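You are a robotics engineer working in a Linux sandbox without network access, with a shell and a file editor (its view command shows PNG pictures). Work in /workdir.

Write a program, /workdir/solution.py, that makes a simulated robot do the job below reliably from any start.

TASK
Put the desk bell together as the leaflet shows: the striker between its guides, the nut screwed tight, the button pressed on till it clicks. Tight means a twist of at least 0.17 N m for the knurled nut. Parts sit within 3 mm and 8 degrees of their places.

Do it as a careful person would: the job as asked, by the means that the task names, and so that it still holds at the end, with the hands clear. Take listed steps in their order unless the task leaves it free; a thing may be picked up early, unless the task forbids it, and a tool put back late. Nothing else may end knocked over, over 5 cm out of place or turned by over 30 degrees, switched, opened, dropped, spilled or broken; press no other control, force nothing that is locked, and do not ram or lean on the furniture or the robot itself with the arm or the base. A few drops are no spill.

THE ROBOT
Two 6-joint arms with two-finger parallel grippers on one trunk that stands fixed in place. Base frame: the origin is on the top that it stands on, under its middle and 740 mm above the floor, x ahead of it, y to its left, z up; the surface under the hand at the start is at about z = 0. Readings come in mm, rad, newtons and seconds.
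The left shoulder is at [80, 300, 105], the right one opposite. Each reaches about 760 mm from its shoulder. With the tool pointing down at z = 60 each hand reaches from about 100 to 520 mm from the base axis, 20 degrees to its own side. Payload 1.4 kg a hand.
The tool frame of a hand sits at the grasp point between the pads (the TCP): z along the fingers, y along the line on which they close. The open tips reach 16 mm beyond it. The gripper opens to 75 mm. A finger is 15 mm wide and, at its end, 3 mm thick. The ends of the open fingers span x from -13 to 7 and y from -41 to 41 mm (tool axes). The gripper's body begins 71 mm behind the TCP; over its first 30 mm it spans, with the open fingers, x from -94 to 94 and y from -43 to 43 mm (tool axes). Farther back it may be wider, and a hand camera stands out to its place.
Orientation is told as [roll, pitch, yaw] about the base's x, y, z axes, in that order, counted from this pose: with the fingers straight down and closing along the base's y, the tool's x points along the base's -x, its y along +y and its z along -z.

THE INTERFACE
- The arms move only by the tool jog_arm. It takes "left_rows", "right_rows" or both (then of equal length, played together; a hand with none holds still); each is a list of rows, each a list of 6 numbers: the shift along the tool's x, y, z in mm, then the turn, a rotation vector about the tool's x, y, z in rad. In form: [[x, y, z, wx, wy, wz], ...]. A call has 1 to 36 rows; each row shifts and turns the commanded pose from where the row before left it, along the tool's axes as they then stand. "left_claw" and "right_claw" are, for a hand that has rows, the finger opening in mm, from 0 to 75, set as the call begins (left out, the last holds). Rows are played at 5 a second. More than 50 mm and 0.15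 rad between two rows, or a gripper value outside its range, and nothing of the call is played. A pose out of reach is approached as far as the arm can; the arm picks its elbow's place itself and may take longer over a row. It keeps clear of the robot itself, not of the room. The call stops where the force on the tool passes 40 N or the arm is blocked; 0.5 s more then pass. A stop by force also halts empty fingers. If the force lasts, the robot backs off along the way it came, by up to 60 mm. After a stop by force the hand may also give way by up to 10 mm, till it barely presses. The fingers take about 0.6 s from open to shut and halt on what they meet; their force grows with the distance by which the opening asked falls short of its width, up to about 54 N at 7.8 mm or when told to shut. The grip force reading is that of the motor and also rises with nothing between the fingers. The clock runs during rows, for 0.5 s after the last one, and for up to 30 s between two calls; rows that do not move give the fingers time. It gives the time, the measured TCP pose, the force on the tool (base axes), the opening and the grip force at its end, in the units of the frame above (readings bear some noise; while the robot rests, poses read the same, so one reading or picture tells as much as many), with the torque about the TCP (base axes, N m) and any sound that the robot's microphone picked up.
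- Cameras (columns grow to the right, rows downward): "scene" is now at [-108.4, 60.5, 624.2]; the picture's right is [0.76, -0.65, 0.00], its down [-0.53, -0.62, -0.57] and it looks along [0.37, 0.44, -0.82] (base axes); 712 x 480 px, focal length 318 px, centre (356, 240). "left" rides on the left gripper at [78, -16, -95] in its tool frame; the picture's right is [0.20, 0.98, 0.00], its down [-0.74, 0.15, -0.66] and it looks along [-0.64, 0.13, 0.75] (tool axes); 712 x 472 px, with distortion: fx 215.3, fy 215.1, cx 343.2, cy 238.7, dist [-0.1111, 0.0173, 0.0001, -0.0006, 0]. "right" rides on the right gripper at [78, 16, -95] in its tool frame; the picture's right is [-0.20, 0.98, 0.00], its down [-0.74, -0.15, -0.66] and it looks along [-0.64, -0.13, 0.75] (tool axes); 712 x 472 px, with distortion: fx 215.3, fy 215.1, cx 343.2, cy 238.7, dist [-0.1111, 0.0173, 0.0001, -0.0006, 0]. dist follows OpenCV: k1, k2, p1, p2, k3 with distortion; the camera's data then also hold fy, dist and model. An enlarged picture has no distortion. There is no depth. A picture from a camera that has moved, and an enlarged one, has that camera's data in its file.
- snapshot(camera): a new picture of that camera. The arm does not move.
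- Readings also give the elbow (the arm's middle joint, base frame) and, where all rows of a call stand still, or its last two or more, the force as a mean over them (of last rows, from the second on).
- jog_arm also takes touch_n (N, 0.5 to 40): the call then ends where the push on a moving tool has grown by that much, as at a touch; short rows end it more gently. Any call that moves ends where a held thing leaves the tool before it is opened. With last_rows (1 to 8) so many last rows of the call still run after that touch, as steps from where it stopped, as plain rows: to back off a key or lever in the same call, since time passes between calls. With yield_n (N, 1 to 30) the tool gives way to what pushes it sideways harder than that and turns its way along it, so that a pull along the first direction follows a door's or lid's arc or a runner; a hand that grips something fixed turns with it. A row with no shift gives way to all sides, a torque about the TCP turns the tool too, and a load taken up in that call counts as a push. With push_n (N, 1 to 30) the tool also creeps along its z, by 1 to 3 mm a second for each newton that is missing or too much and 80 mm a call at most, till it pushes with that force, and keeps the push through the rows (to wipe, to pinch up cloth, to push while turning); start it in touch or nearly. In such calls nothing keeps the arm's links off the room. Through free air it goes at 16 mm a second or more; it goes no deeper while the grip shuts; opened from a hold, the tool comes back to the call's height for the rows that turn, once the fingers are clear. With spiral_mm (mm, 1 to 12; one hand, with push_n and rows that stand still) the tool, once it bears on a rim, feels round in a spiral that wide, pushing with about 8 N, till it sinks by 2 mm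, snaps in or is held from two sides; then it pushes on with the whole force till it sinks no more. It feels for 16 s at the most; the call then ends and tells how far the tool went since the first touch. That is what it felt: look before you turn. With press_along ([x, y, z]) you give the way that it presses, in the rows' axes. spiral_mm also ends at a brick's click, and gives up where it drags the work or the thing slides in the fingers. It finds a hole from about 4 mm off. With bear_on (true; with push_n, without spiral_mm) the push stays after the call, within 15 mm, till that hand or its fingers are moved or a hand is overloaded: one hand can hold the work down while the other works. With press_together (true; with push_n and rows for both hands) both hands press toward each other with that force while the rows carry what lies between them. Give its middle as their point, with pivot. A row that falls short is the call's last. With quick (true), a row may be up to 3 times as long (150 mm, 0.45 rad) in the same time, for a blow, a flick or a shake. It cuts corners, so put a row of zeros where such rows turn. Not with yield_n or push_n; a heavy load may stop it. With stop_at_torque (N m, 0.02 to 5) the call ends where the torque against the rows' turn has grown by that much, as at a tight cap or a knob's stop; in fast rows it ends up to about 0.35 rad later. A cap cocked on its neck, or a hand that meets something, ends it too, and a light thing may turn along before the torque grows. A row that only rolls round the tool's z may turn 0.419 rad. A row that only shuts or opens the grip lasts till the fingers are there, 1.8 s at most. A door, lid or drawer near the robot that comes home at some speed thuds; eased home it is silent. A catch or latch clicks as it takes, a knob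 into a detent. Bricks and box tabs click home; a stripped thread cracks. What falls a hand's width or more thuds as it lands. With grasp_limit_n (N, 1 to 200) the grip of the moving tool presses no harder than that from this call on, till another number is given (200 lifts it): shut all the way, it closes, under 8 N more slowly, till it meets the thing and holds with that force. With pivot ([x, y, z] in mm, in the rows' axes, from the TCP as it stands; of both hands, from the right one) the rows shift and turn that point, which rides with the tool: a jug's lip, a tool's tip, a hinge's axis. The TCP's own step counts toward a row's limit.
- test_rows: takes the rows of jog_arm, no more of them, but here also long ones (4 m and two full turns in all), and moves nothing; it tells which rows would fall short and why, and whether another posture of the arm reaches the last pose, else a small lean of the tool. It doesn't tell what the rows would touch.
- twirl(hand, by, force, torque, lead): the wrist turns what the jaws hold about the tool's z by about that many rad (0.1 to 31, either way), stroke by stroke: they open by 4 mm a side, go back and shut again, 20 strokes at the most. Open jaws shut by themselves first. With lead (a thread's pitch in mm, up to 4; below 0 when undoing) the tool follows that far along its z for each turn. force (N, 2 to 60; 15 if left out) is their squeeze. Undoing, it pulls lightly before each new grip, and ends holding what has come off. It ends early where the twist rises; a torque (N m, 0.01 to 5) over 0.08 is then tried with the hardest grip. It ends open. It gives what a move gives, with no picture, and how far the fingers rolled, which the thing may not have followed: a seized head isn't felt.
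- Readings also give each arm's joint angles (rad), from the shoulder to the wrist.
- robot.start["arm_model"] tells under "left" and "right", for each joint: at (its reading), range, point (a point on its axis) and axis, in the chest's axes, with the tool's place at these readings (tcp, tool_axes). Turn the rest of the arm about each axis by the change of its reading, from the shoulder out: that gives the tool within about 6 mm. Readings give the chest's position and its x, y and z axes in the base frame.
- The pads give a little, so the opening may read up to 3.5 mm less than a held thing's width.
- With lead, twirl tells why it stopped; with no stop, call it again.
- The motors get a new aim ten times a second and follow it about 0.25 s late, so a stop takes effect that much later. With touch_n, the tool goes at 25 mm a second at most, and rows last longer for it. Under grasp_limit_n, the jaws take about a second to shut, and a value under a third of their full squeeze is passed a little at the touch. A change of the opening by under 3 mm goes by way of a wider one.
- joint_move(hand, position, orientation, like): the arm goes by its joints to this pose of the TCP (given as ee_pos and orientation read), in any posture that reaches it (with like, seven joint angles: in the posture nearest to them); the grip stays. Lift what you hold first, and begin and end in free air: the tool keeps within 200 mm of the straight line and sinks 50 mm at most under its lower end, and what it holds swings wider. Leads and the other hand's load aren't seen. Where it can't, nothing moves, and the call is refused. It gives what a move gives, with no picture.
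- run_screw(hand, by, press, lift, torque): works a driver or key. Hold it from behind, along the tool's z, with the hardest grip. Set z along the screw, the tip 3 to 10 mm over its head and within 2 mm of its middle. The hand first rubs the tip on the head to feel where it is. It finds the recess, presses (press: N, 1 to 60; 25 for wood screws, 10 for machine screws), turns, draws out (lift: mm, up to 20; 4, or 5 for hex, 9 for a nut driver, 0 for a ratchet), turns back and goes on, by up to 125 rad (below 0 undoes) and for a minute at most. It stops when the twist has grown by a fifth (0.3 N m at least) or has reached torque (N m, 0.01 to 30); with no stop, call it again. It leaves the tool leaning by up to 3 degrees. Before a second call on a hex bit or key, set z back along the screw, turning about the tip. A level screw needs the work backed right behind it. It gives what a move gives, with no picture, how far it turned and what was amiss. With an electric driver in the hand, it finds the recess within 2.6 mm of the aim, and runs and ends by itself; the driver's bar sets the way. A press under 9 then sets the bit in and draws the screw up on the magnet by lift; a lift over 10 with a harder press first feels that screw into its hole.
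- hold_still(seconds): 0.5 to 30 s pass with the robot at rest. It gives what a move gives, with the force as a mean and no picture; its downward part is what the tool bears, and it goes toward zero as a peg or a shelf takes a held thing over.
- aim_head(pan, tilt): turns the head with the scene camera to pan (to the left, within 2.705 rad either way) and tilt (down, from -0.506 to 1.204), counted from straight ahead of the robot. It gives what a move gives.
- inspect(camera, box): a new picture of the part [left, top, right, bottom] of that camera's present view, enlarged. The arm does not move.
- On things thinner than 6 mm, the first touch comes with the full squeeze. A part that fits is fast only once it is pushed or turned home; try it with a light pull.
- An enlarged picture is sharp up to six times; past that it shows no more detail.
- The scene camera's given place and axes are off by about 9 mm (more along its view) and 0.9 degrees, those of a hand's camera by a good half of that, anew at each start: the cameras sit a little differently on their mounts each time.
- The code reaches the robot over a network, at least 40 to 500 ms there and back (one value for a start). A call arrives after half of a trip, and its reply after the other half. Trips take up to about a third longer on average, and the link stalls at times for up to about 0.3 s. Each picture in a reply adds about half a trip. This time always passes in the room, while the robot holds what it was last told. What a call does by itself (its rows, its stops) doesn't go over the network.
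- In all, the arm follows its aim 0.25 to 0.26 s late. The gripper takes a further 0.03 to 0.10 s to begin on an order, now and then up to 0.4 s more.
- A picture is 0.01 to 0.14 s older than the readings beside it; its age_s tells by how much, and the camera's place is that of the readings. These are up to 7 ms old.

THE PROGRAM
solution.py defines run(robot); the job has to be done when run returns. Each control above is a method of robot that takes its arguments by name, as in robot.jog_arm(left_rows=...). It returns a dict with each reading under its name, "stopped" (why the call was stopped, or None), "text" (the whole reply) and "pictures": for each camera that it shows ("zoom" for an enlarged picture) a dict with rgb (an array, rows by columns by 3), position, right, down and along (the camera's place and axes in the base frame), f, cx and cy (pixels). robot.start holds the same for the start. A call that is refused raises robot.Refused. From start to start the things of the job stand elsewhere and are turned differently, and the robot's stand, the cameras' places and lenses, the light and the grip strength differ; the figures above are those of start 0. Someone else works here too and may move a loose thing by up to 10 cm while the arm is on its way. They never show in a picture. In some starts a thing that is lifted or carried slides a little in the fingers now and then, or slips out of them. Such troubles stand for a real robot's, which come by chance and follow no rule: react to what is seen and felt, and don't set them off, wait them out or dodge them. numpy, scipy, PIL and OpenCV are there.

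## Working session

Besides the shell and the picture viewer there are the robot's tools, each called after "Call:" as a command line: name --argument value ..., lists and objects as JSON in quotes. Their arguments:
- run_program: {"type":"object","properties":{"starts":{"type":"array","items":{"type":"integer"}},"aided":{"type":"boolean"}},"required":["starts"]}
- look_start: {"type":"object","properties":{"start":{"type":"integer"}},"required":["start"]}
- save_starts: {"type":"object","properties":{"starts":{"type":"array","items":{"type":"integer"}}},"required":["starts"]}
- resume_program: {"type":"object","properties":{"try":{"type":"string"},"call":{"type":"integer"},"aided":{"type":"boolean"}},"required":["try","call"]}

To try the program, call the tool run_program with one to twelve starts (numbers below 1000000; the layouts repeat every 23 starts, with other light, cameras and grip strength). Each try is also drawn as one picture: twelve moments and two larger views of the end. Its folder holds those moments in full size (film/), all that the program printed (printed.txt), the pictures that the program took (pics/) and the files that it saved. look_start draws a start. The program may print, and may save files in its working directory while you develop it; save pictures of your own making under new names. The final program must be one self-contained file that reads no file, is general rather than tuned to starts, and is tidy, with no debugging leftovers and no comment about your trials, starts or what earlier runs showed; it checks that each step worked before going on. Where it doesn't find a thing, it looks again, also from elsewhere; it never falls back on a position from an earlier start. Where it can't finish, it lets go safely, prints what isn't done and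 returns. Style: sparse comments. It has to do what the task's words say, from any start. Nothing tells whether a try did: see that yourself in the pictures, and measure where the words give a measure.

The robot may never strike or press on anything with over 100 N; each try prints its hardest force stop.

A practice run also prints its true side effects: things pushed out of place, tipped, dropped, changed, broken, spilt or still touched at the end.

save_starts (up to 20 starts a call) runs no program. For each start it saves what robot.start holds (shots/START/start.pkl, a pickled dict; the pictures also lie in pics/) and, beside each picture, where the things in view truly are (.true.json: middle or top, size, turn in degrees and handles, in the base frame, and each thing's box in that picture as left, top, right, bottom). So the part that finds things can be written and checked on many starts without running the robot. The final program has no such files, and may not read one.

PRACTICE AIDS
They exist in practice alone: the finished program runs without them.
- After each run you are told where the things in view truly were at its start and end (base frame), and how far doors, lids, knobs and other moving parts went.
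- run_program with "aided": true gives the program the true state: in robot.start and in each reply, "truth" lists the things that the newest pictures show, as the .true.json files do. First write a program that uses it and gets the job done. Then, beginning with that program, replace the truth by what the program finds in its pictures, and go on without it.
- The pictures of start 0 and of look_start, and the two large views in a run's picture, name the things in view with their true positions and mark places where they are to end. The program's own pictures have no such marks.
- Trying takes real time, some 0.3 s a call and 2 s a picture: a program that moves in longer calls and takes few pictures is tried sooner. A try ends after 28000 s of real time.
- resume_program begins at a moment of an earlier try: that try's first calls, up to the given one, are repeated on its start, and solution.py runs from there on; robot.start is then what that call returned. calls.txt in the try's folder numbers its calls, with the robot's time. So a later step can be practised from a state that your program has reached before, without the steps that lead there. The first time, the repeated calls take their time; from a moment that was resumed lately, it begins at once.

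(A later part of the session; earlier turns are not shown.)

```bash
cd /workdir && cat src/e_plan.py src/g_job.py
```

```text
PAD = np.array([(6.4, 15.8), (-5.5, 15.6), (-29.4, -15), (6.7, -15)])
HULL = np.array([(x, y, z) for x in (-94, -60, -25, 10) for y in (-45, 0, 45) for z in (-71, -101, -140)]
                + [(x, y, z) for x in (45, 72, 98) for y in (-38, 6) for z in (-74, -120)], float)
TILTS = (0, 0.12, 0.25, 0.38, 0.5, 0.62, 0.72, -0.15, -0.3)


def in_hand(tilt, tips):
    """The pose, in the tool's frame, of an upright thing with the lowest fingertip that high on it.
    Its x points to the camera's side, to which the hand leans by tilt."""
    up, out = np.array([-np.sin(tilt), 0, -np.cos(tilt)]), np.array([np.cos(tilt), 0, -np.sin(tilt)])
    h, o = PAD @ up[::2], PAD @ out[::2]
    h, low = h - h.min() - 3, h.min()
    cuts = [o[i] + (o[i - 1] - o[i]) * h[i] / (h[i] - h[i - 1]) for i in range(4) if h[i] * h[i - 1] < 0]
    return pose(np.c_[out, np.cross(up, out), up], out * np.mean(cuts) + up * (low - tips))


class Grip:
    """A way to hold a part: its pose in the tool's frame, its width there, and whether it can go on the bell so."""

    def __init__(self, part, tilt, turn=0.0, hammer=False):
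        self.part, self.tilt, self.width = part, tilt, 2 * (5.5 if hammer else part.radius)
        self.pose = in_hand(tilt, 7.2 if hammer else part.tips) @ upright(yaw=turn) @ upright(-HAMMER * hammer)
        self.on_table = part.tips == 0 and not hammer
        self.cost = 3 * abs(tilt) + 0.5 * abs(np.sin(turn)) + 0.3 * hammer
        self.fits = -18 * np.cos(turn) - 36 * max(tilt, 0) > 13.2 if hammer else True


def grips(part):
    if part is not STRIKER:
        return [Grip(part, t) for t in TILTS]
    return ([Grip(part, t, a) for t in TILTS for a in (0, -0.2, 0.2, -0.4, 0.4) if t < 0.4 or abs(a) < 0.3]
            + [Grip(part, t, PI + a, True) for t in TILTS for a in np.arange(-10, 10) * 0.31])


def to_segment(P, a, b):
    s = np.clip((P - a) @ (b - a) / ((b - a) @ (b - a)), 0, 1)
    return np.linalg.norm(P - a - np.outer(s, b - a), axis=1)


class Room:
    """What stands where, and the ways for the hand between it."""

    def __init__(self, arm):
        self.arm, self.chain = arm, arm.chain
        self.places, self.leaflet = {}, None

    def to_leaflet(self, P):
        if self.leaflet is None:
            return np.full(len(P), 1e3)
        x, y, z = apply(inv(self.leaflet), P).T
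        return np.max([abs(x) - 210, -y * 0.82 + z * 0.57 - 79, y - 97, z - 265], 0)

    def gap(self, links, opening, skip=(), load=None):
        """The least room, in mm, round the hand and what it carries."""
        T, _, joints = self.chain.frames(links)
        tips = [(x, s * (opening / 2 + y), z) for s in (-1, 1) for x, y, z in
                ((6, 2, 16), (-6, 2, 16), (7, 6, -5), (-22, 6, -5), (7, 14, -30), (-20, 14, -30), (-42, 8, -30), (7, 18, -52), (-58, 10, -52))]
        hull = apply(T, HULL)
        P = np.r_[hull, apply(T, tips if load is None else np.r_[tips, load])]
        base = np.r_[self.chain.base, 0]
        gaps = [hull[:, 2] - 8, self.to_leaflet(P) - 15, self.to_leaflet(joints[2:]) - 60,
                to_segment(np.r_[P, joints[3:]], np.zeros(3), np.array([-165.0, 0, 600])) - 55,
                to_segment(P, base, base + 100 * UP) - 48, to_segment(P, joints[1], joints[2]) - 36]
        for part, W in self.places.items():
            if part not in skip:
                d = np.linalg.norm(P[:, :2] - W[:2, 3], axis=1)
                for radius, top in {FOOT: ((42, 13), (29, 45), (12, 78)), STRIKER: ((24, 15),)}.get(part, ((part.radius, part.height),)):
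                    gaps.append(np.maximum(d - radius, P[:, 2] - W[2, 3] - top) - 5)
        return min(g.min() for g in gaps)

    def stances(self, W, grip, rise, turning, side=0.0):
        """Tool poses for a grip on a thing at W from which it can rise that far, as (cost, pose), the best first."""
        found, back = [], inv(grip.pose)
        for a in np.arange(-16, 16) * PI / 16 if turning else [0]:
            T = W @ upright(yaw=a) @ back
            links = self.chain.rough(T)
            slack = self.arm.slack(links)
            if slack > 0:
                slack = min(slack, self.arm.slack(self.chain.rough(shifted(T, rise * UP))))
            if slack > 0:
                found.append((0.4 * abs(abs(links[5]) - side) + 8 * max(0.12 - slack, 0) + 1.5 * max(0.75 - links[2], 0), T))
        return sorted(found, key=lambda c: c[0])

    def stance(self, W, grip, rise, turning, side=0.0, skip=()):
        best = None
        for cost, T in self.stances(W, grip, rise, turning, side):
            if best and cost > best[0]:
                break
            gap = min(self.gap(self.chain.rough(shifted(T, z * UP)), min(75, grip.width + 16), skip) for z in (0, rise))
            cost += 0.05 * max(20 - gap, 0)
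            if gap > 0 and (not best or cost < best[0]):
                best = cost, T
        return best

    def raised(self, T, rise):
        """True joint angles for the pose lifted, leaning outward as far as the arm needs."""
        az, tip = self.chain.polar(T[:3, 3])[1], apply(T, TIP)
        for lean in np.arange(0, 1.0, 0.08):
            R = rot(np.array([np.sin(az), -np.cos(az), 0]) * lean) @ T[:3, :3]
            links = self.chain.rough(pose(R, tip + rise * UP - R @ TIP))
            if self.arm.slack(links) > -0.02:
                return links

    def way(self, B, opening, load=None):
        """Stations from here to the tool pose B: up, across and down."""
        A, a, b = self.arm.tool, self.arm.links, self.chain.solve(B)
        low = [apply(T, [TIP] if load is None else np.r_[[TIP], load])[:, 2].min() for T in (A, B)]
        ends = min(self.gap(q, opening, load=load) for q in (a, b))
        best = None
        for height, inward in itertools.product((80, 110, 150, 200), (0, 1)):
            high = [self.raised(T, height - z) if z < height - 3 else q for T, z, q in zip((A, B), low, (a, b))]
            if any(q is None for q in high):
                continue
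            if inward:
                drawn = [np.r_[q[0], -0.3, 1.75, 1.4, PI / 2, q[5]] for q in high]
                high = [high[0]] + drawn + [high[1]]
            across = np.concatenate([np.linspace(p, q, 2 + int(abs(q - p).max() / 0.07)) for p, q in zip(high, high[1:])])
            dip = min(apply(self.chain.fk(q), [TIP] if load is None else np.r_[[TIP], load])[:, 2].min() for q in across)
            gap = min(min(self.gap(q, opening, load=load) for q in across), dip - 66)
            if not best or gap > best[0]:
                best = gap, [a] + high + [b]
            if gap >= np.clip(ends, 0, 6):
                break
        if not best or best[0] < min(ends, 0) - 8:
            raise Failed('no clear way for the arm')
        return best[1]

    def travel(self, B, opening=None, load=None):
        stations, path = self.way(B, max(opening or 0, self.arm.width), load), []
        for a, b in zip(stations, stations[1:]):
            if abs(b - a).max() > 0.003:
                path += self.arm.swing(a, b)
        options = {} if opening is None else {'left_claw': float(opening)}
        return self.arm.follow(path or [stations[-1]], **options)


def corners(part, margin):
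    x1 = 24 if part is STRIKER else part.radius
    z0 = 30 if part is PLUNGER else 0
    ring = np.array([(np.cos(a), np.sin(a)) for a in np.arange(8) * PI / 4]) * (x1 + margin)
    return np.r_[np.c_[ring, np.full(8, z0)], np.c_[ring * (0.5 if part is FOOT else 1), np.full(8, part.height + margin / 2)]]


class Job:
    def __init__(self, robot):
        self.robot, self.arm = robot, Arm(robot)
        self.body, self.chain, self.room = self.arm.body, self.arm.chain, Room(self.arm)
        self.places, self.built = self.room.places, []
        self.held, self.hold = None, None
        self.yaws = np.arange(360) * PI / 180
        self.votes = np.zeros(360)

    def in_the_way(self):
        tool = inv(self.body.mount)
        return [(fingers(self.arm.width), tool)] + ([(self.held.solids, tool @ self.hold)] if self.held else [])

    def bell(self):
        return [(part.solids, upright(UP * part.seat)) for part in self.built]

    def gauge_fingers(self):
        T = inv(self.body.mount)
        view = View(self.arm.picture(apply(T, [(x, y, z) for x, z in ((0, 28), (15, -40), (-35, -15)) for y in (-60, 60)])))
        solids = fingers(self.arm.width, -0.15)
        T, share = view.find(solids, at_depths(T, TIP, np.arange(0.9, 1.1, 0.015)), 12, lean=0.006, spin=0.006, reaches=(10, 6, 4, 3, 2, 2))
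        self.note('fingers', view, [(solids, T)], share, (inv(T) @ inv(self.body.seat))[:3, 3])
        if share > 0.45:
            self.body.seat = inv(T)
        return share > 0.45

    def frame(self, part, doubt):
        back = inv(self.arm.camera)
        points = apply(back @ self.places[part], corners(part, doubt + 4))
        if self.held:
            points = np.r_[points, apply(inv(self.body.mount) @ self.hold, corners(self.held, 4))]
        return View(self.arm.picture(points))

    def sight(self, part, doubt=3.0, view=None, first=False):
        """Looks for a part within doubt mm of where it should be, and corrects its place and the arm's model."""
        view, arm, body = view or self.frame(part, doubt), self.arm, self.body
        W, hiding = self.places[part], self.in_the_way()
        T = inv(arm.camera) @ W
        spread = 0.01 + 0.6 * doubt / np.linalg.norm(T[:3, 3]) + 0.08 * first
        scales = 1 + 0.022 * np.arange(-round(spread / 0.022), round(spread / 0.022) + 1)
        turns = (0,) if part is not STRIKER or doubt < 5 else (-0.2, -0.1, 0, 0.1, 0.2)
        guesses = [G for a in turns for G in at_depths(T @ upright(yaw=a), part.middle, scales)]
        solids = self.stack() if part is FOOT else part.solids
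        lean = 0.1 if first else 0.02 if part in (FOOT, PLUNGER) else 0.004
        T, share = view.find(solids, guesses, doubt, hiding, lean=lean, spin=0.1 if part is STRIKER else 1e-3,
                             reaches=(12, 8, 5, 3, 2, 2) if first else (6, 4, 3, 2, 2))
        point = POST_TOP * UP if part is FOOT else part.middle * UP
        seen = apply(T, point)
        ok = share > 0.35
        if ok:
            facts = arm.q, arm.aim, seen, point[2], 0.003 if part is FOOT else 0.008, T[:3, 2] if part is FOOT else None
            ok = body.thing is part and body.learn(*facts)
            if not ok:
                body.expect(part, np.r_[apply(arm.camera, seen)[:2], part.rest], 50, 0.2)
                ok = body.learn(*facts)
        if ok:
            self.places[part] = upright(body.x[27:], yaw_of(arm.camera @ T) if part is STRIKER else yaw_of(W))
            if part is FOOT and not self.built:
                self.vote(view, T)
        else:
            body.thing = None
        self.note(part.name, view, [(solids + ([GUIDES] if part is FOOT else []), T @ upright(yaw=yaw_of(self.places[part]) - yaw_of(arm.camera @ T)), hiding)], share, ok,
                  self.places[part][:3, 3], np.degrees(yaw_of(self.places[part])), 'moved', (self.places[part] - W)[:3, 3], 'sur', getattr(body, 'surprise', 0),
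                  'scale', np.linalg.norm(apply(inv(arm.camera), self.places[part][:3, 3] + point)) / np.linalg.norm(seen))
        return ok

    def stack(self):
        solids = list(FOOT.solids)
        for part in self.built:
            for solid in part.solids:
                solids.append(Lathe(np.c_[solid.r, solid.z, solid.sharp], solid.at + UP * part.seat, 0.7))
        return solids

    def vote(self, view, T):
        """Adds this picture's evidence for the guides' direction."""
        T = T @ upright(yaw=-yaw_of(self.arm.camera @ T))
        maps, votes = np.array(view.maps(1)), []
        for a in self.yaws:
            G = T @ upright(yaw=a)
            u = view.pixel(apply(G, GUIDES.P))
            d = view.pixel(apply(G, GUIDES.P + 0.1 * GUIDES.D)) - u
            way = np.round(np.arctan2(-d[:, 0], d[:, 1]) * 12 / PI).astype(int) % 12
            x, y = np.clip(np.round(u), 0, view.size - 1).astype(int).T
            votes.append(maps[way, y, x].mean())
        self.votes += np.array(votes) - np.median(votes)
        k = self.votes.argmax()
        a, b, c = self.votes[[k - 1, k, (k + 1) % 360]]
        self.places[FOOT] = upright(self.places[FOOT][:3, 3], self.yaws[k] + 0.5 * (a - c) / (a - 2 * b + c) * PI / 180)
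        far = abs(wrap(self.yaws - self.yaws[k])) > 0.15
        self.note('vote', None, None, np.argmax(votes), np.max(votes) - np.median(votes), 'sum', k, b, self.votes[far].max())

    def eye_on(self, part, height, yaw, lean=0.0):
        """A tool pose with the fingertips that high, from which the camera sees the part well."""
        p = self.places[part][:3, 3]
        az = self.chain.polar(p)[1]
        R = (upright(yaw=az + PI + yaw) @ inv(in_hand(lean, 0)))[:3, :3]
        T = pose(R, np.r_[p[:2], height] - R @ TIP - 0.3 * (height - 50) * unit(R[:, 0] * [1, 1, 0]))
        return self.room.raised(T, 0)

    def calibrate(self):
        first, gauged = True, False
        for height, yaw, lean in ((125, 0, 0.2), (95, 0.9, 0), (90, 1.7, 0), (100, 1.3, 0.4), (90, 0, -0.15), (95, -1.0, 0.35), (88, -1.6, 0)):
            links = self.eye_on(FOOT, height, yaw, lean)
            if links is None or self.room.gap(links, 75) < 5:
                continue
            self.room.travel(self.chain.fk(links), 75)
            gauged = gauged or self.gauge_fingers()
            if self.sight(FOOT, 35 if first else 10, first=first):
                first = False
        self.note('body', None, None, self.body.x[:27] * 1000)

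    def at_bell(self, part, height):
        return shifted(self.places[FOOT], height * UP)

    def choose(self, part):
        best = None
        for grip in sorted(grips(part), key=lambda g: g.cost):
            if best and grip.cost > best[0]:
                break
            if not grip.fits:
                continue
            free = part is not STRIKER
            take = self.room.stance(self.places[part], grip, 28, free, skip=[part])
            put = take and self.bell_stance(grip)
            if put and (not best or grip.cost + take[0] + put[0] < best[0]):
                best = grip.cost + take[0] + put[0], grip, take[1]
        return best

    def bell_stance(self, grip):
        part = grip.part
        return self.room.stance(self.at_bell(part, part.seat), grip, self.meeting(part) + 12 - part.entry - part.seat, part is not STRIKER, 1.4, [FOOT, part])

    def meeting(self, part):
        return PLUNGER.seat + PLUNGER.height if part is BUTTON else POST_TOP

    def look_in_hand(self, view=None, doubt=2.5):
        part, tool = self.held, inv(self.body.mount)
        view = view or View(self.arm.picture(apply(tool @ self.hold, corners(part, doubt + 4))))
        hiding = self.in_the_way()[:1]
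        T, share = view.find(part.solids, at_depths(tool @ self.hold, part.middle, (0.98, 1, 1.02)), doubt, hiding, lean=0.02, spin=0.05 if part is STRIKER else 1e-3)
        hold = self.body.mount @ T
        D = inv(self.hold) @ hold
        self.note('held ' + part.name, view, [(part.solids, T, hiding)], share, 'd', apply(D, part.middle) - part.middle, np.degrees(rotvec(D[:3, :3])), 'y', apply(hold, part.middle * UP)[1],
                  'scale', np.linalg.norm(apply(tool @ self.hold, part.middle)) / np.linalg.norm(apply(T, part.middle)))
        if share > 0.35:
            was, now = apply(tool @ self.hold, part.middle), apply(T, part.middle)
            T = at_depths(T, part.middle, [1 + 0.7 * (np.linalg.norm(was) / np.linalg.norm(now) - 1)])[0]
            self.hold = self.body.mount @ T
        return share > 0.35

    def pick(self, part):
        arm = self.arm
        _, grip, T = self.choose(part)
        opening = min(75, grip.width + 18)
        self.note('grip', None, None, part.name, grip.tilt, grip.width, self.chain.rough(T))
        relative = inv(self.places[part]) @ T
        self.room.travel(self.chain.fk(self.room.raised(T, 55)), opening)
        if not self.sight(part, 20):
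            raise Failed('lost ' + part.name)
        for rise in (part.height - part.tips + 10, 0):
            T = self.places[part] @ relative
            arm.line(shifted(T, UP * (rise or 2.5)))
            self.sight(part)
        grasp = grip.pose[:3, 3]
        for _ in range(3):
            miss = self.places[part][:3, 3] - apply(arm.tool, grasp)
            self.note('miss', None, None, miss)
            if np.linalg.norm(miss[:2]) > 1.0:
                arm.centre(grasp, self.places[part][:3, 3], 0.9, 3)
                miss = self.places[part][:3, 3] - apply(arm.tool, grasp)
            if miss[2] > -1.0:
                break
            arm.sink(grasp, -miss[2] + 1.0 * grip.on_table)
        self.sight(part)
        self.hold = inv(arm.tool) @ self.places[part]
        self.note('before', None, None, (inv(grip.pose) @ self.hold)[:3, 3], np.degrees(rotvec((inv(grip.pose) @ self.hold)[:3, :3])))
        width = arm.grip(0, 6, grasp_limit_n=part.squeeze)
        self.hold = inv(arm.tool) @ self.places[part]
        self.hold[1, 3] -= apply(self.hold, HAMMER * (grip.width < 2 * part.radius))[1]
        self.note('shut', None, None, width, arm.reply['left_gripper_force'])
        self.held, self.grip, self.body.thing = part, grip, None
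        del self.places[part]
        self.look_in_hand()
        arm.line(shifted(arm.tool, 26 * UP), 40)
        self.look_in_hand()

    def load(self):
        return apply(self.hold, np.r_[corners(self.held, 0), [np.zeros(3)]])

    def put_on(self, part):
        arm = self.arm
        entry = UP * part.entry
        W = self.bell_stance(self.grip)[1] @ self.grip.pose
        turn = yaw_of(W) - yaw_of(self.places[FOOT])

        def over(height):
            return self.at_bell(part, height) @ upright(yaw=turn) @ inv(self.hold)

        meet = self.meeting(part) - part.entry
        self.room.travel(over(max(meet, POST_TOP) + 11), load=self.load())
        view = self.frame(FOOT, 8)
        self.look_in_hand(view)
        self.sight(FOOT, 8, view) or self.sight(FOOT, 20)
        arm.line(over(meet + 5), 25)
        for _ in range(3):
            view = self.frame(FOOT, 2)
            self.look_in_hand(view)
            self.sight(FOOT, 2, view)
            point, target = apply(self.hold, entry), apply(self.places[FOOT], self.meeting(part) * UP)
            miss = arm.aside(point, target)
            self.note('aside', None, None, miss, 'gap', (apply(arm.tool, point) - target)[2], 'lean', np.degrees((arm.tool @ self.hold)[:2, 2]))
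            if np.linalg.norm(miss) < 0.55:
                break
            arm.centre(point, target, 0.4, spin=15 * (part is STRIKER))
            self.note('centred', None, None, arm.aside(point, target))
        deep = min(6, meet - part.seat + 1)
        arm.sink(point, (apply(arm.tool, point) - target)[2] + deep)
        view = self.frame(FOOT, 2)
        self.look_in_hand(view)
        self.sight(FOOT, 2, view)
        self.note('entered', None, None, apply(arm.tool @ self.hold, entry) - apply(self.places[FOOT], self.meeting(part) * UP), arm.reply['left_wrist_force'])
        if part is NUT:
            return
        if part is STRIKER:
            arm.line(over(part.seat + 10), 30, free=False)
            view = self.frame(FOOT, 2)
            self.look_in_hand(view)
            self.sight(FOOT, 2, view)
            self.note('yaw', None, None, np.degrees(wrap(yaw_of(arm.tool @ self.hold) - yaw_of(self.places[FOOT]))), apply(inv(self.places[FOOT]) @ arm.tool @ self.hold, [[0, 0, 0], HAMMER]))
        arm.line(over(part.seat - 0.5), 30, free=False)
        view = self.frame(FOOT, 2)
        self.look_in_hand(view)
        self.sight(FOOT, 2, view)
        self.note('seated', None, None, (inv(self.places[FOOT]) @ arm.tool @ self.hold)[:3, 3], part.seat, arm.reply['left_wrist_force'])
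        self.let_go()
        self.built.append(part)
        arm.line(shifted(arm.tool, UP * max(10, self.meeting(part) + 8 - apply(arm.tool, TIP)[2])), 50)
        self.sight(FOOT, 3)

    def let_go(self):
        self.arm.grip(self.grip.width + 10, 2)
        self.held = None
```

```bash
cd /workdir && cat src/z_dev.py src/t1.py src/t2.py 2>/dev/null || (cat t1.py t2.py); cat ov.py view.py tab.py
```

```text
import pickle, time, base64, zlib
np.set_printoptions(precision=2, suppress=True, linewidth=200)
COUNT, LOG = [0], []
class Counting:
    def __init__(self, robot, calls=0):
        self._r, self.calls, self.zooms, self.start, self.Refused = robot, calls, 0, robot.start, robot.Refused
    def __getattr__(self, name):
        f = getattr(self._r, name)
        def g(*a, **k):
            r = f(*a, **k)
            self.calls += 1
            if name == 'inspect':
                r['pictures']['zoom']['n'] = self.zooms
                self.zooms += 1
            return r
        return g
_init = View.__init__
def _vinit(self, pic):
    _init(self, pic); self.n = pic.get('n')
View.__init__ = _vinit
def _note(self, tag, view, items, *facts):
    if view is not None:
        COUNT[0] += 1
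        im = (255 * np.clip(view.rgb / 255. * 1.3, 0, 1) ** 0.7).astype(np.uint8)
        for it in items:
            P, u, n = view.draw(it[0], it[1], it[2] if len(it) > 2 else ())
            for x in u: im[int(round(x[1])), int(round(x[0]))] = (0, 255, 0)
        cv2.imwrite('o%03d_%s.jpg' % (COUNT[0], tag.replace(' ', '_')), im[..., ::-1], [cv2.IMWRITE_JPEG_QUALITY, 88])
        LOG.append(dict(id=COUNT[0], tag=tag, n=view.n, T=items[0][1] if items else None, camera=self.arm.camera, mount=self.body.mount, width=self.arm.width, hold=self.hold,
                        held=self.held and self.held.name, places={p.name: W for p, W in self.places.items()}, built=[p.name for p in self.built], q=self.arm.q, aim=self.arm.aim))
        pickle.dump(LOG, open('fits.pkl', 'wb'))
        tag = '[%d] %s' % (COUNT[0], tag)
    print('%6.1f' % self.arm.reply['time'], tag, *[('%.3f' % f if isinstance(f, float) else str(f).replace('\n', '')) for f in facts])
Job.note = _note
NAMES = {'bell foot': FOOT, 'bell striker': STRIKER, 'bell spacer': SPACER, 'fibre washer': WASHER, 'bell gong': GONG, 'knurled nut': NUT, 'bell plunger': PLUNGER, 'bell button': BUTTON}
BY = {p.name: p for p in NAMES.values()}
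def from_truth(job, truth):
    for t in truth:
        if t['name'] in NAMES:
            part = NAMES[t['name']]
            W = upright(np.r_[t['centre'][:2], part.rest], np.radians(t['yaw']))
            job.places[part] = W @ upright([-7.5, 0, 0]) if part is STRIKER else W
        if t['name'] == 'bell leaflet':
            job.room.leaflet = upright(np.r_[t['centre'][:2], 0], np.radians(t['yaw']))
def _plain(v):
    if isinstance(v, Part): return ('PART', v.name)
    if isinstance(v, Grip): return ('GRIP', _plain(v.__dict__))
    if isinstance(v, dict): return {_plain(k): _plain(x) for k, x in v.items() if not (isinstance(k, str) and k in ('robot', 'arm', 'body', 'chain', 'room', 'places', 'pictures', 'lens', 'truth', 'scout'))}
    if isinstance(v, list): return [_plain(x) for x in v]
    return v
def _back(v):
    if isinstance(v, tuple) and len(v) == 2 and isinstance(v[0], str):
        if v[0] == 'PART': return BY[v[1]]
        g = Grip.__new__(Grip); g.__dict__.update(_back(v[1])); return g
    if isinstance(v, dict): return {_back(k): _back(x) for k, x in v.items()}
    if isinstance(v, list): return [_back(x) for x in v]
    return v
def checkpoint(job, name):
    s = _plain(job.robot.start)
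    s['pictures'] = {c: dict(p, rgb=np.zeros(p['rgb'].shape, np.uint8)) for c, p in job.robot.start['pictures'].items()}
    d = dict(start=s, calls=job.robot.calls, job=_plain(job.__dict__), arm=_plain(job.arm.__dict__), body=_plain(job.body.__dict__), room=_plain(job.room.__dict__), places=_plain(job.places))
    open('cp_%s.txt' % name, 'w').write(base64.b64encode(zlib.compress(pickle.dumps(d))).decode())
    print('checkpoint', name, 'after call', job.robot.calls)
def restore(robot, text):
    d = pickle.loads(zlib.decompress(base64.b64decode(text)))
    r = Counting(robot, d['calls']); r.start = d['start']
    job = Job(r)
    for o, k in ((job, 'job'), (job.arm, 'arm'), (job.body, 'body'), (job.room, 'room')): o.__dict__.update(_back(d[k]))
    job.places.update(_back(d['places']))
    return job
def run(robot):
    job = Job(Counting(robot))
    from_truth(job, robot.start['truth'])
    job.calibrate()
    for part in ORDER[:5]:
        job.pick(part)
        job.put_on(part)
        checkpoint(job, part.name)
        if part is GONG:
            for height, yaw, lean in ((75, 0.9, 0), (75, 0.5, 0.35), (70, 0, 0.7), (80, -0.5, -0.3)):
                links = job.eye_on(FOOT, height, yaw, lean)
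                job.room.travel(job.chain.fk(links), 75)
                job.sight(FOOT, 5)
KP = np.array([80, 80, 80, 10, 10, 10.])
def wrench(arm, X, way):
    tau = KP * (arm.aim - arm.q - arm.friction(arm.q, way))
    J = arm.chain.jacobian(arm.links, X); J[:3] /= 1000
    return np.linalg.solve(J.T, tau)
def nut_height(job, near):
    arm = job.arm
    view = job.frame(FOOT, 4)
    job.sight(FOOT, 6, view)
    T = inv(arm.camera) @ job.places[FOOT]
    N, share = view.find(NUT.solids, [T @ upright(UP * (near + z)) for z in (-2, 0, 2)], 1.5, job.in_the_way()[:1], lean=0.01)
    eye, p = inv(T)[:3, 3], apply(inv(T) @ N, NUT.middle)
    d = p - eye
    s = -(eye[:2] @ d[:2]) / (d[:2] @ d[:2])
    z = (eye + s * d)[2] - NUT.middle[2]
    job.note('nut', view, [(NUT.solids, N)], share, (inv(T) @ N)[:3, 3], np.degrees((inv(T) @ N)[:2, 2]), 'height', z)
    return z
def arc(job, angle, drop, rate=0.125, start=None):
    arm = job.arm
    A, F = arm.tool if start is None else start, upright(job.places[FOOT][:3, 3])
    n = max(3, int(abs(angle) / rate) + 3)
    v = np.minimum(np.minimum(np.arange(n) + 0.5, n - 0.5 - np.arange(n)) / 2.5, 1)
    return [job.chain.solve(F @ upright(-UP * drop * s, angle * s) @ inv(F) @ A) for s in np.cumsum(v) / v.sum()]
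def run(robot):
    job = restore(robot, CP)
    arm = job.arm
    job.held = None
    z = nut_height(job, 50)
    G = in_hand(0, 1.0)
    for k in range(9):
        angle = -1.85 - arm.links[5]
        path = arc(job, angle, 1.5 * -angle / 2 / PI + 0.7)
        arm.follow(path, free=False)
        way = np.sign(path[-1] - path[-3])
        print('turned', angle, 'lag', (arm.aim - arm.q - arm.friction(arm.q, way)) * 1000, 'wrench', wrench(arm, job.places[FOOT][:3, 3] + 50 * UP, way), arm.reply['left_ft_torque'], arm.reply['left_wrist_force'], [l for l in arm.heard.split('\n') if 'sound' in l or 'hear' in l])
        print('  off', (arm.tool @ inv(job.chain.fk(path[-1])) @ job.at_bell(NUT, 50))[:3, 3] - job.at_bell(NUT, 50)[:3, 3])
        arm.grip(37, 1)
        z = nut_height(job, z - 0.9)
        ideal = upright(job.places[FOOT][:3, 3] + z * UP, yaw_of(arm.tool @ G)) @ inv(G)
        arm.follow(arc(job, 3.6, 0, start=ideal))
        z = nut_height(job, z)
        target = job.places[FOOT][:3, 3] + z * UP
        print('  back', target - apply(arm.tool, G[:3, 3]), arm.links[5])
        arm.centre(G[:3, 3], target, 0.7, 3)
        print('  back', target - apply(arm.tool, G[:3, 3]))
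        checkpoint(job, 's%d' % k)
        arm.grip(0, 5, grasp_limit_n=8)
        print('  width', arm.width, arm.reply['left_gripper_force'])
import sys,glob,cv2,numpy as np
from view import mont
run=glob.glob(f'runs/{sys.argv[1]}*')[0]
ids=[]
for a in sys.argv[2:]:
    if '-' in a: x,y=a.split('-'); ids+=list(range(int(x),int(y)+1))
    else: ids.append(int(a))
fs=[glob.glob(f'{run}/o{i:03d}_*.jpg')[0] for i in ids]
n=len(fs); cols=1 if n==1 else 2 if n<=4 else 3 if n<=9 else 4
mont([cv2.imread(f)[...,::-1] for f in fs],'tmp/ov.png',cols,{1:1.5,2:1,3:0.8,4:0.62}[cols],[f.split('/')[-1] for f in fs])
import pickle,sys,cv2,numpy as np
def mont(ims,out,cols=2,sc=1.0,labels=None,gain=None):
    o=[]
    for k,im in enumerate(ims):
        im=np.ascontiguousarray(im[...,::-1]) if im.ndim==3 else cv2.cvtColor(im,cv2.COLOR_GRAY2BGR)
        if gain: im=(255*np.clip(im/255.*gain,0,1)**0.75).astype(np.uint8)
        im=cv2.resize(im,None,fx=sc,fy=sc,interpolation=cv2.INTER_AREA if sc<1 else cv2.INTER_CUBIC)
        if labels: cv2.putText(im,str(labels[k]),(3,12),0,0.45,(0,255,255),1)
        o.append(im)
    h=max(i.shape[0] for i in o);w=max(i.shape[1] for i in o)
    M=np.zeros(((len(o)+cols-1)//cols*h,cols*w,3),np.uint8)
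    for k,i in enumerate(o): M[k//cols*h:k//cols*h+i.shape[0],k%cols*w:k%cols*w+i.shape[1]]=i
    cv2.imwrite(out,M)
import json,pickle,glob
import numpy as np
for s in list(range(26))+[46,47]:
    T={}
    for c in ['scene','left','right']:
        for t in json.load(open(f'shots/{s}/pics/000_{c}.true.json'))['things']: T[t['name']]=t
    st=pickle.load(open(f'shots/{s}/start.pkl','rb'))
    print(s,'L',st['left_ee_pos'],st['left_orientation'],'R',st['right_ee_pos'],st['right_orientation'],'head',st['head pan, tilt'],st['pictures']['scene']['position'],st['pictures']['scene']['f'], st['arm_model']['left']['point'][0], st['arm_model']['right']['point'][0])
    print('    ',' | '.join(f"{n.split()[-1]} {[int(x) for x in t['centre']]} {int(t['yaw'])} t{t['tilt']}" for n,t in T.items()))
    print('    ',' | '.join(f"{n.split()[-1]} {[int(x) for x in t['size']]}" for n,t in T.items()))
```

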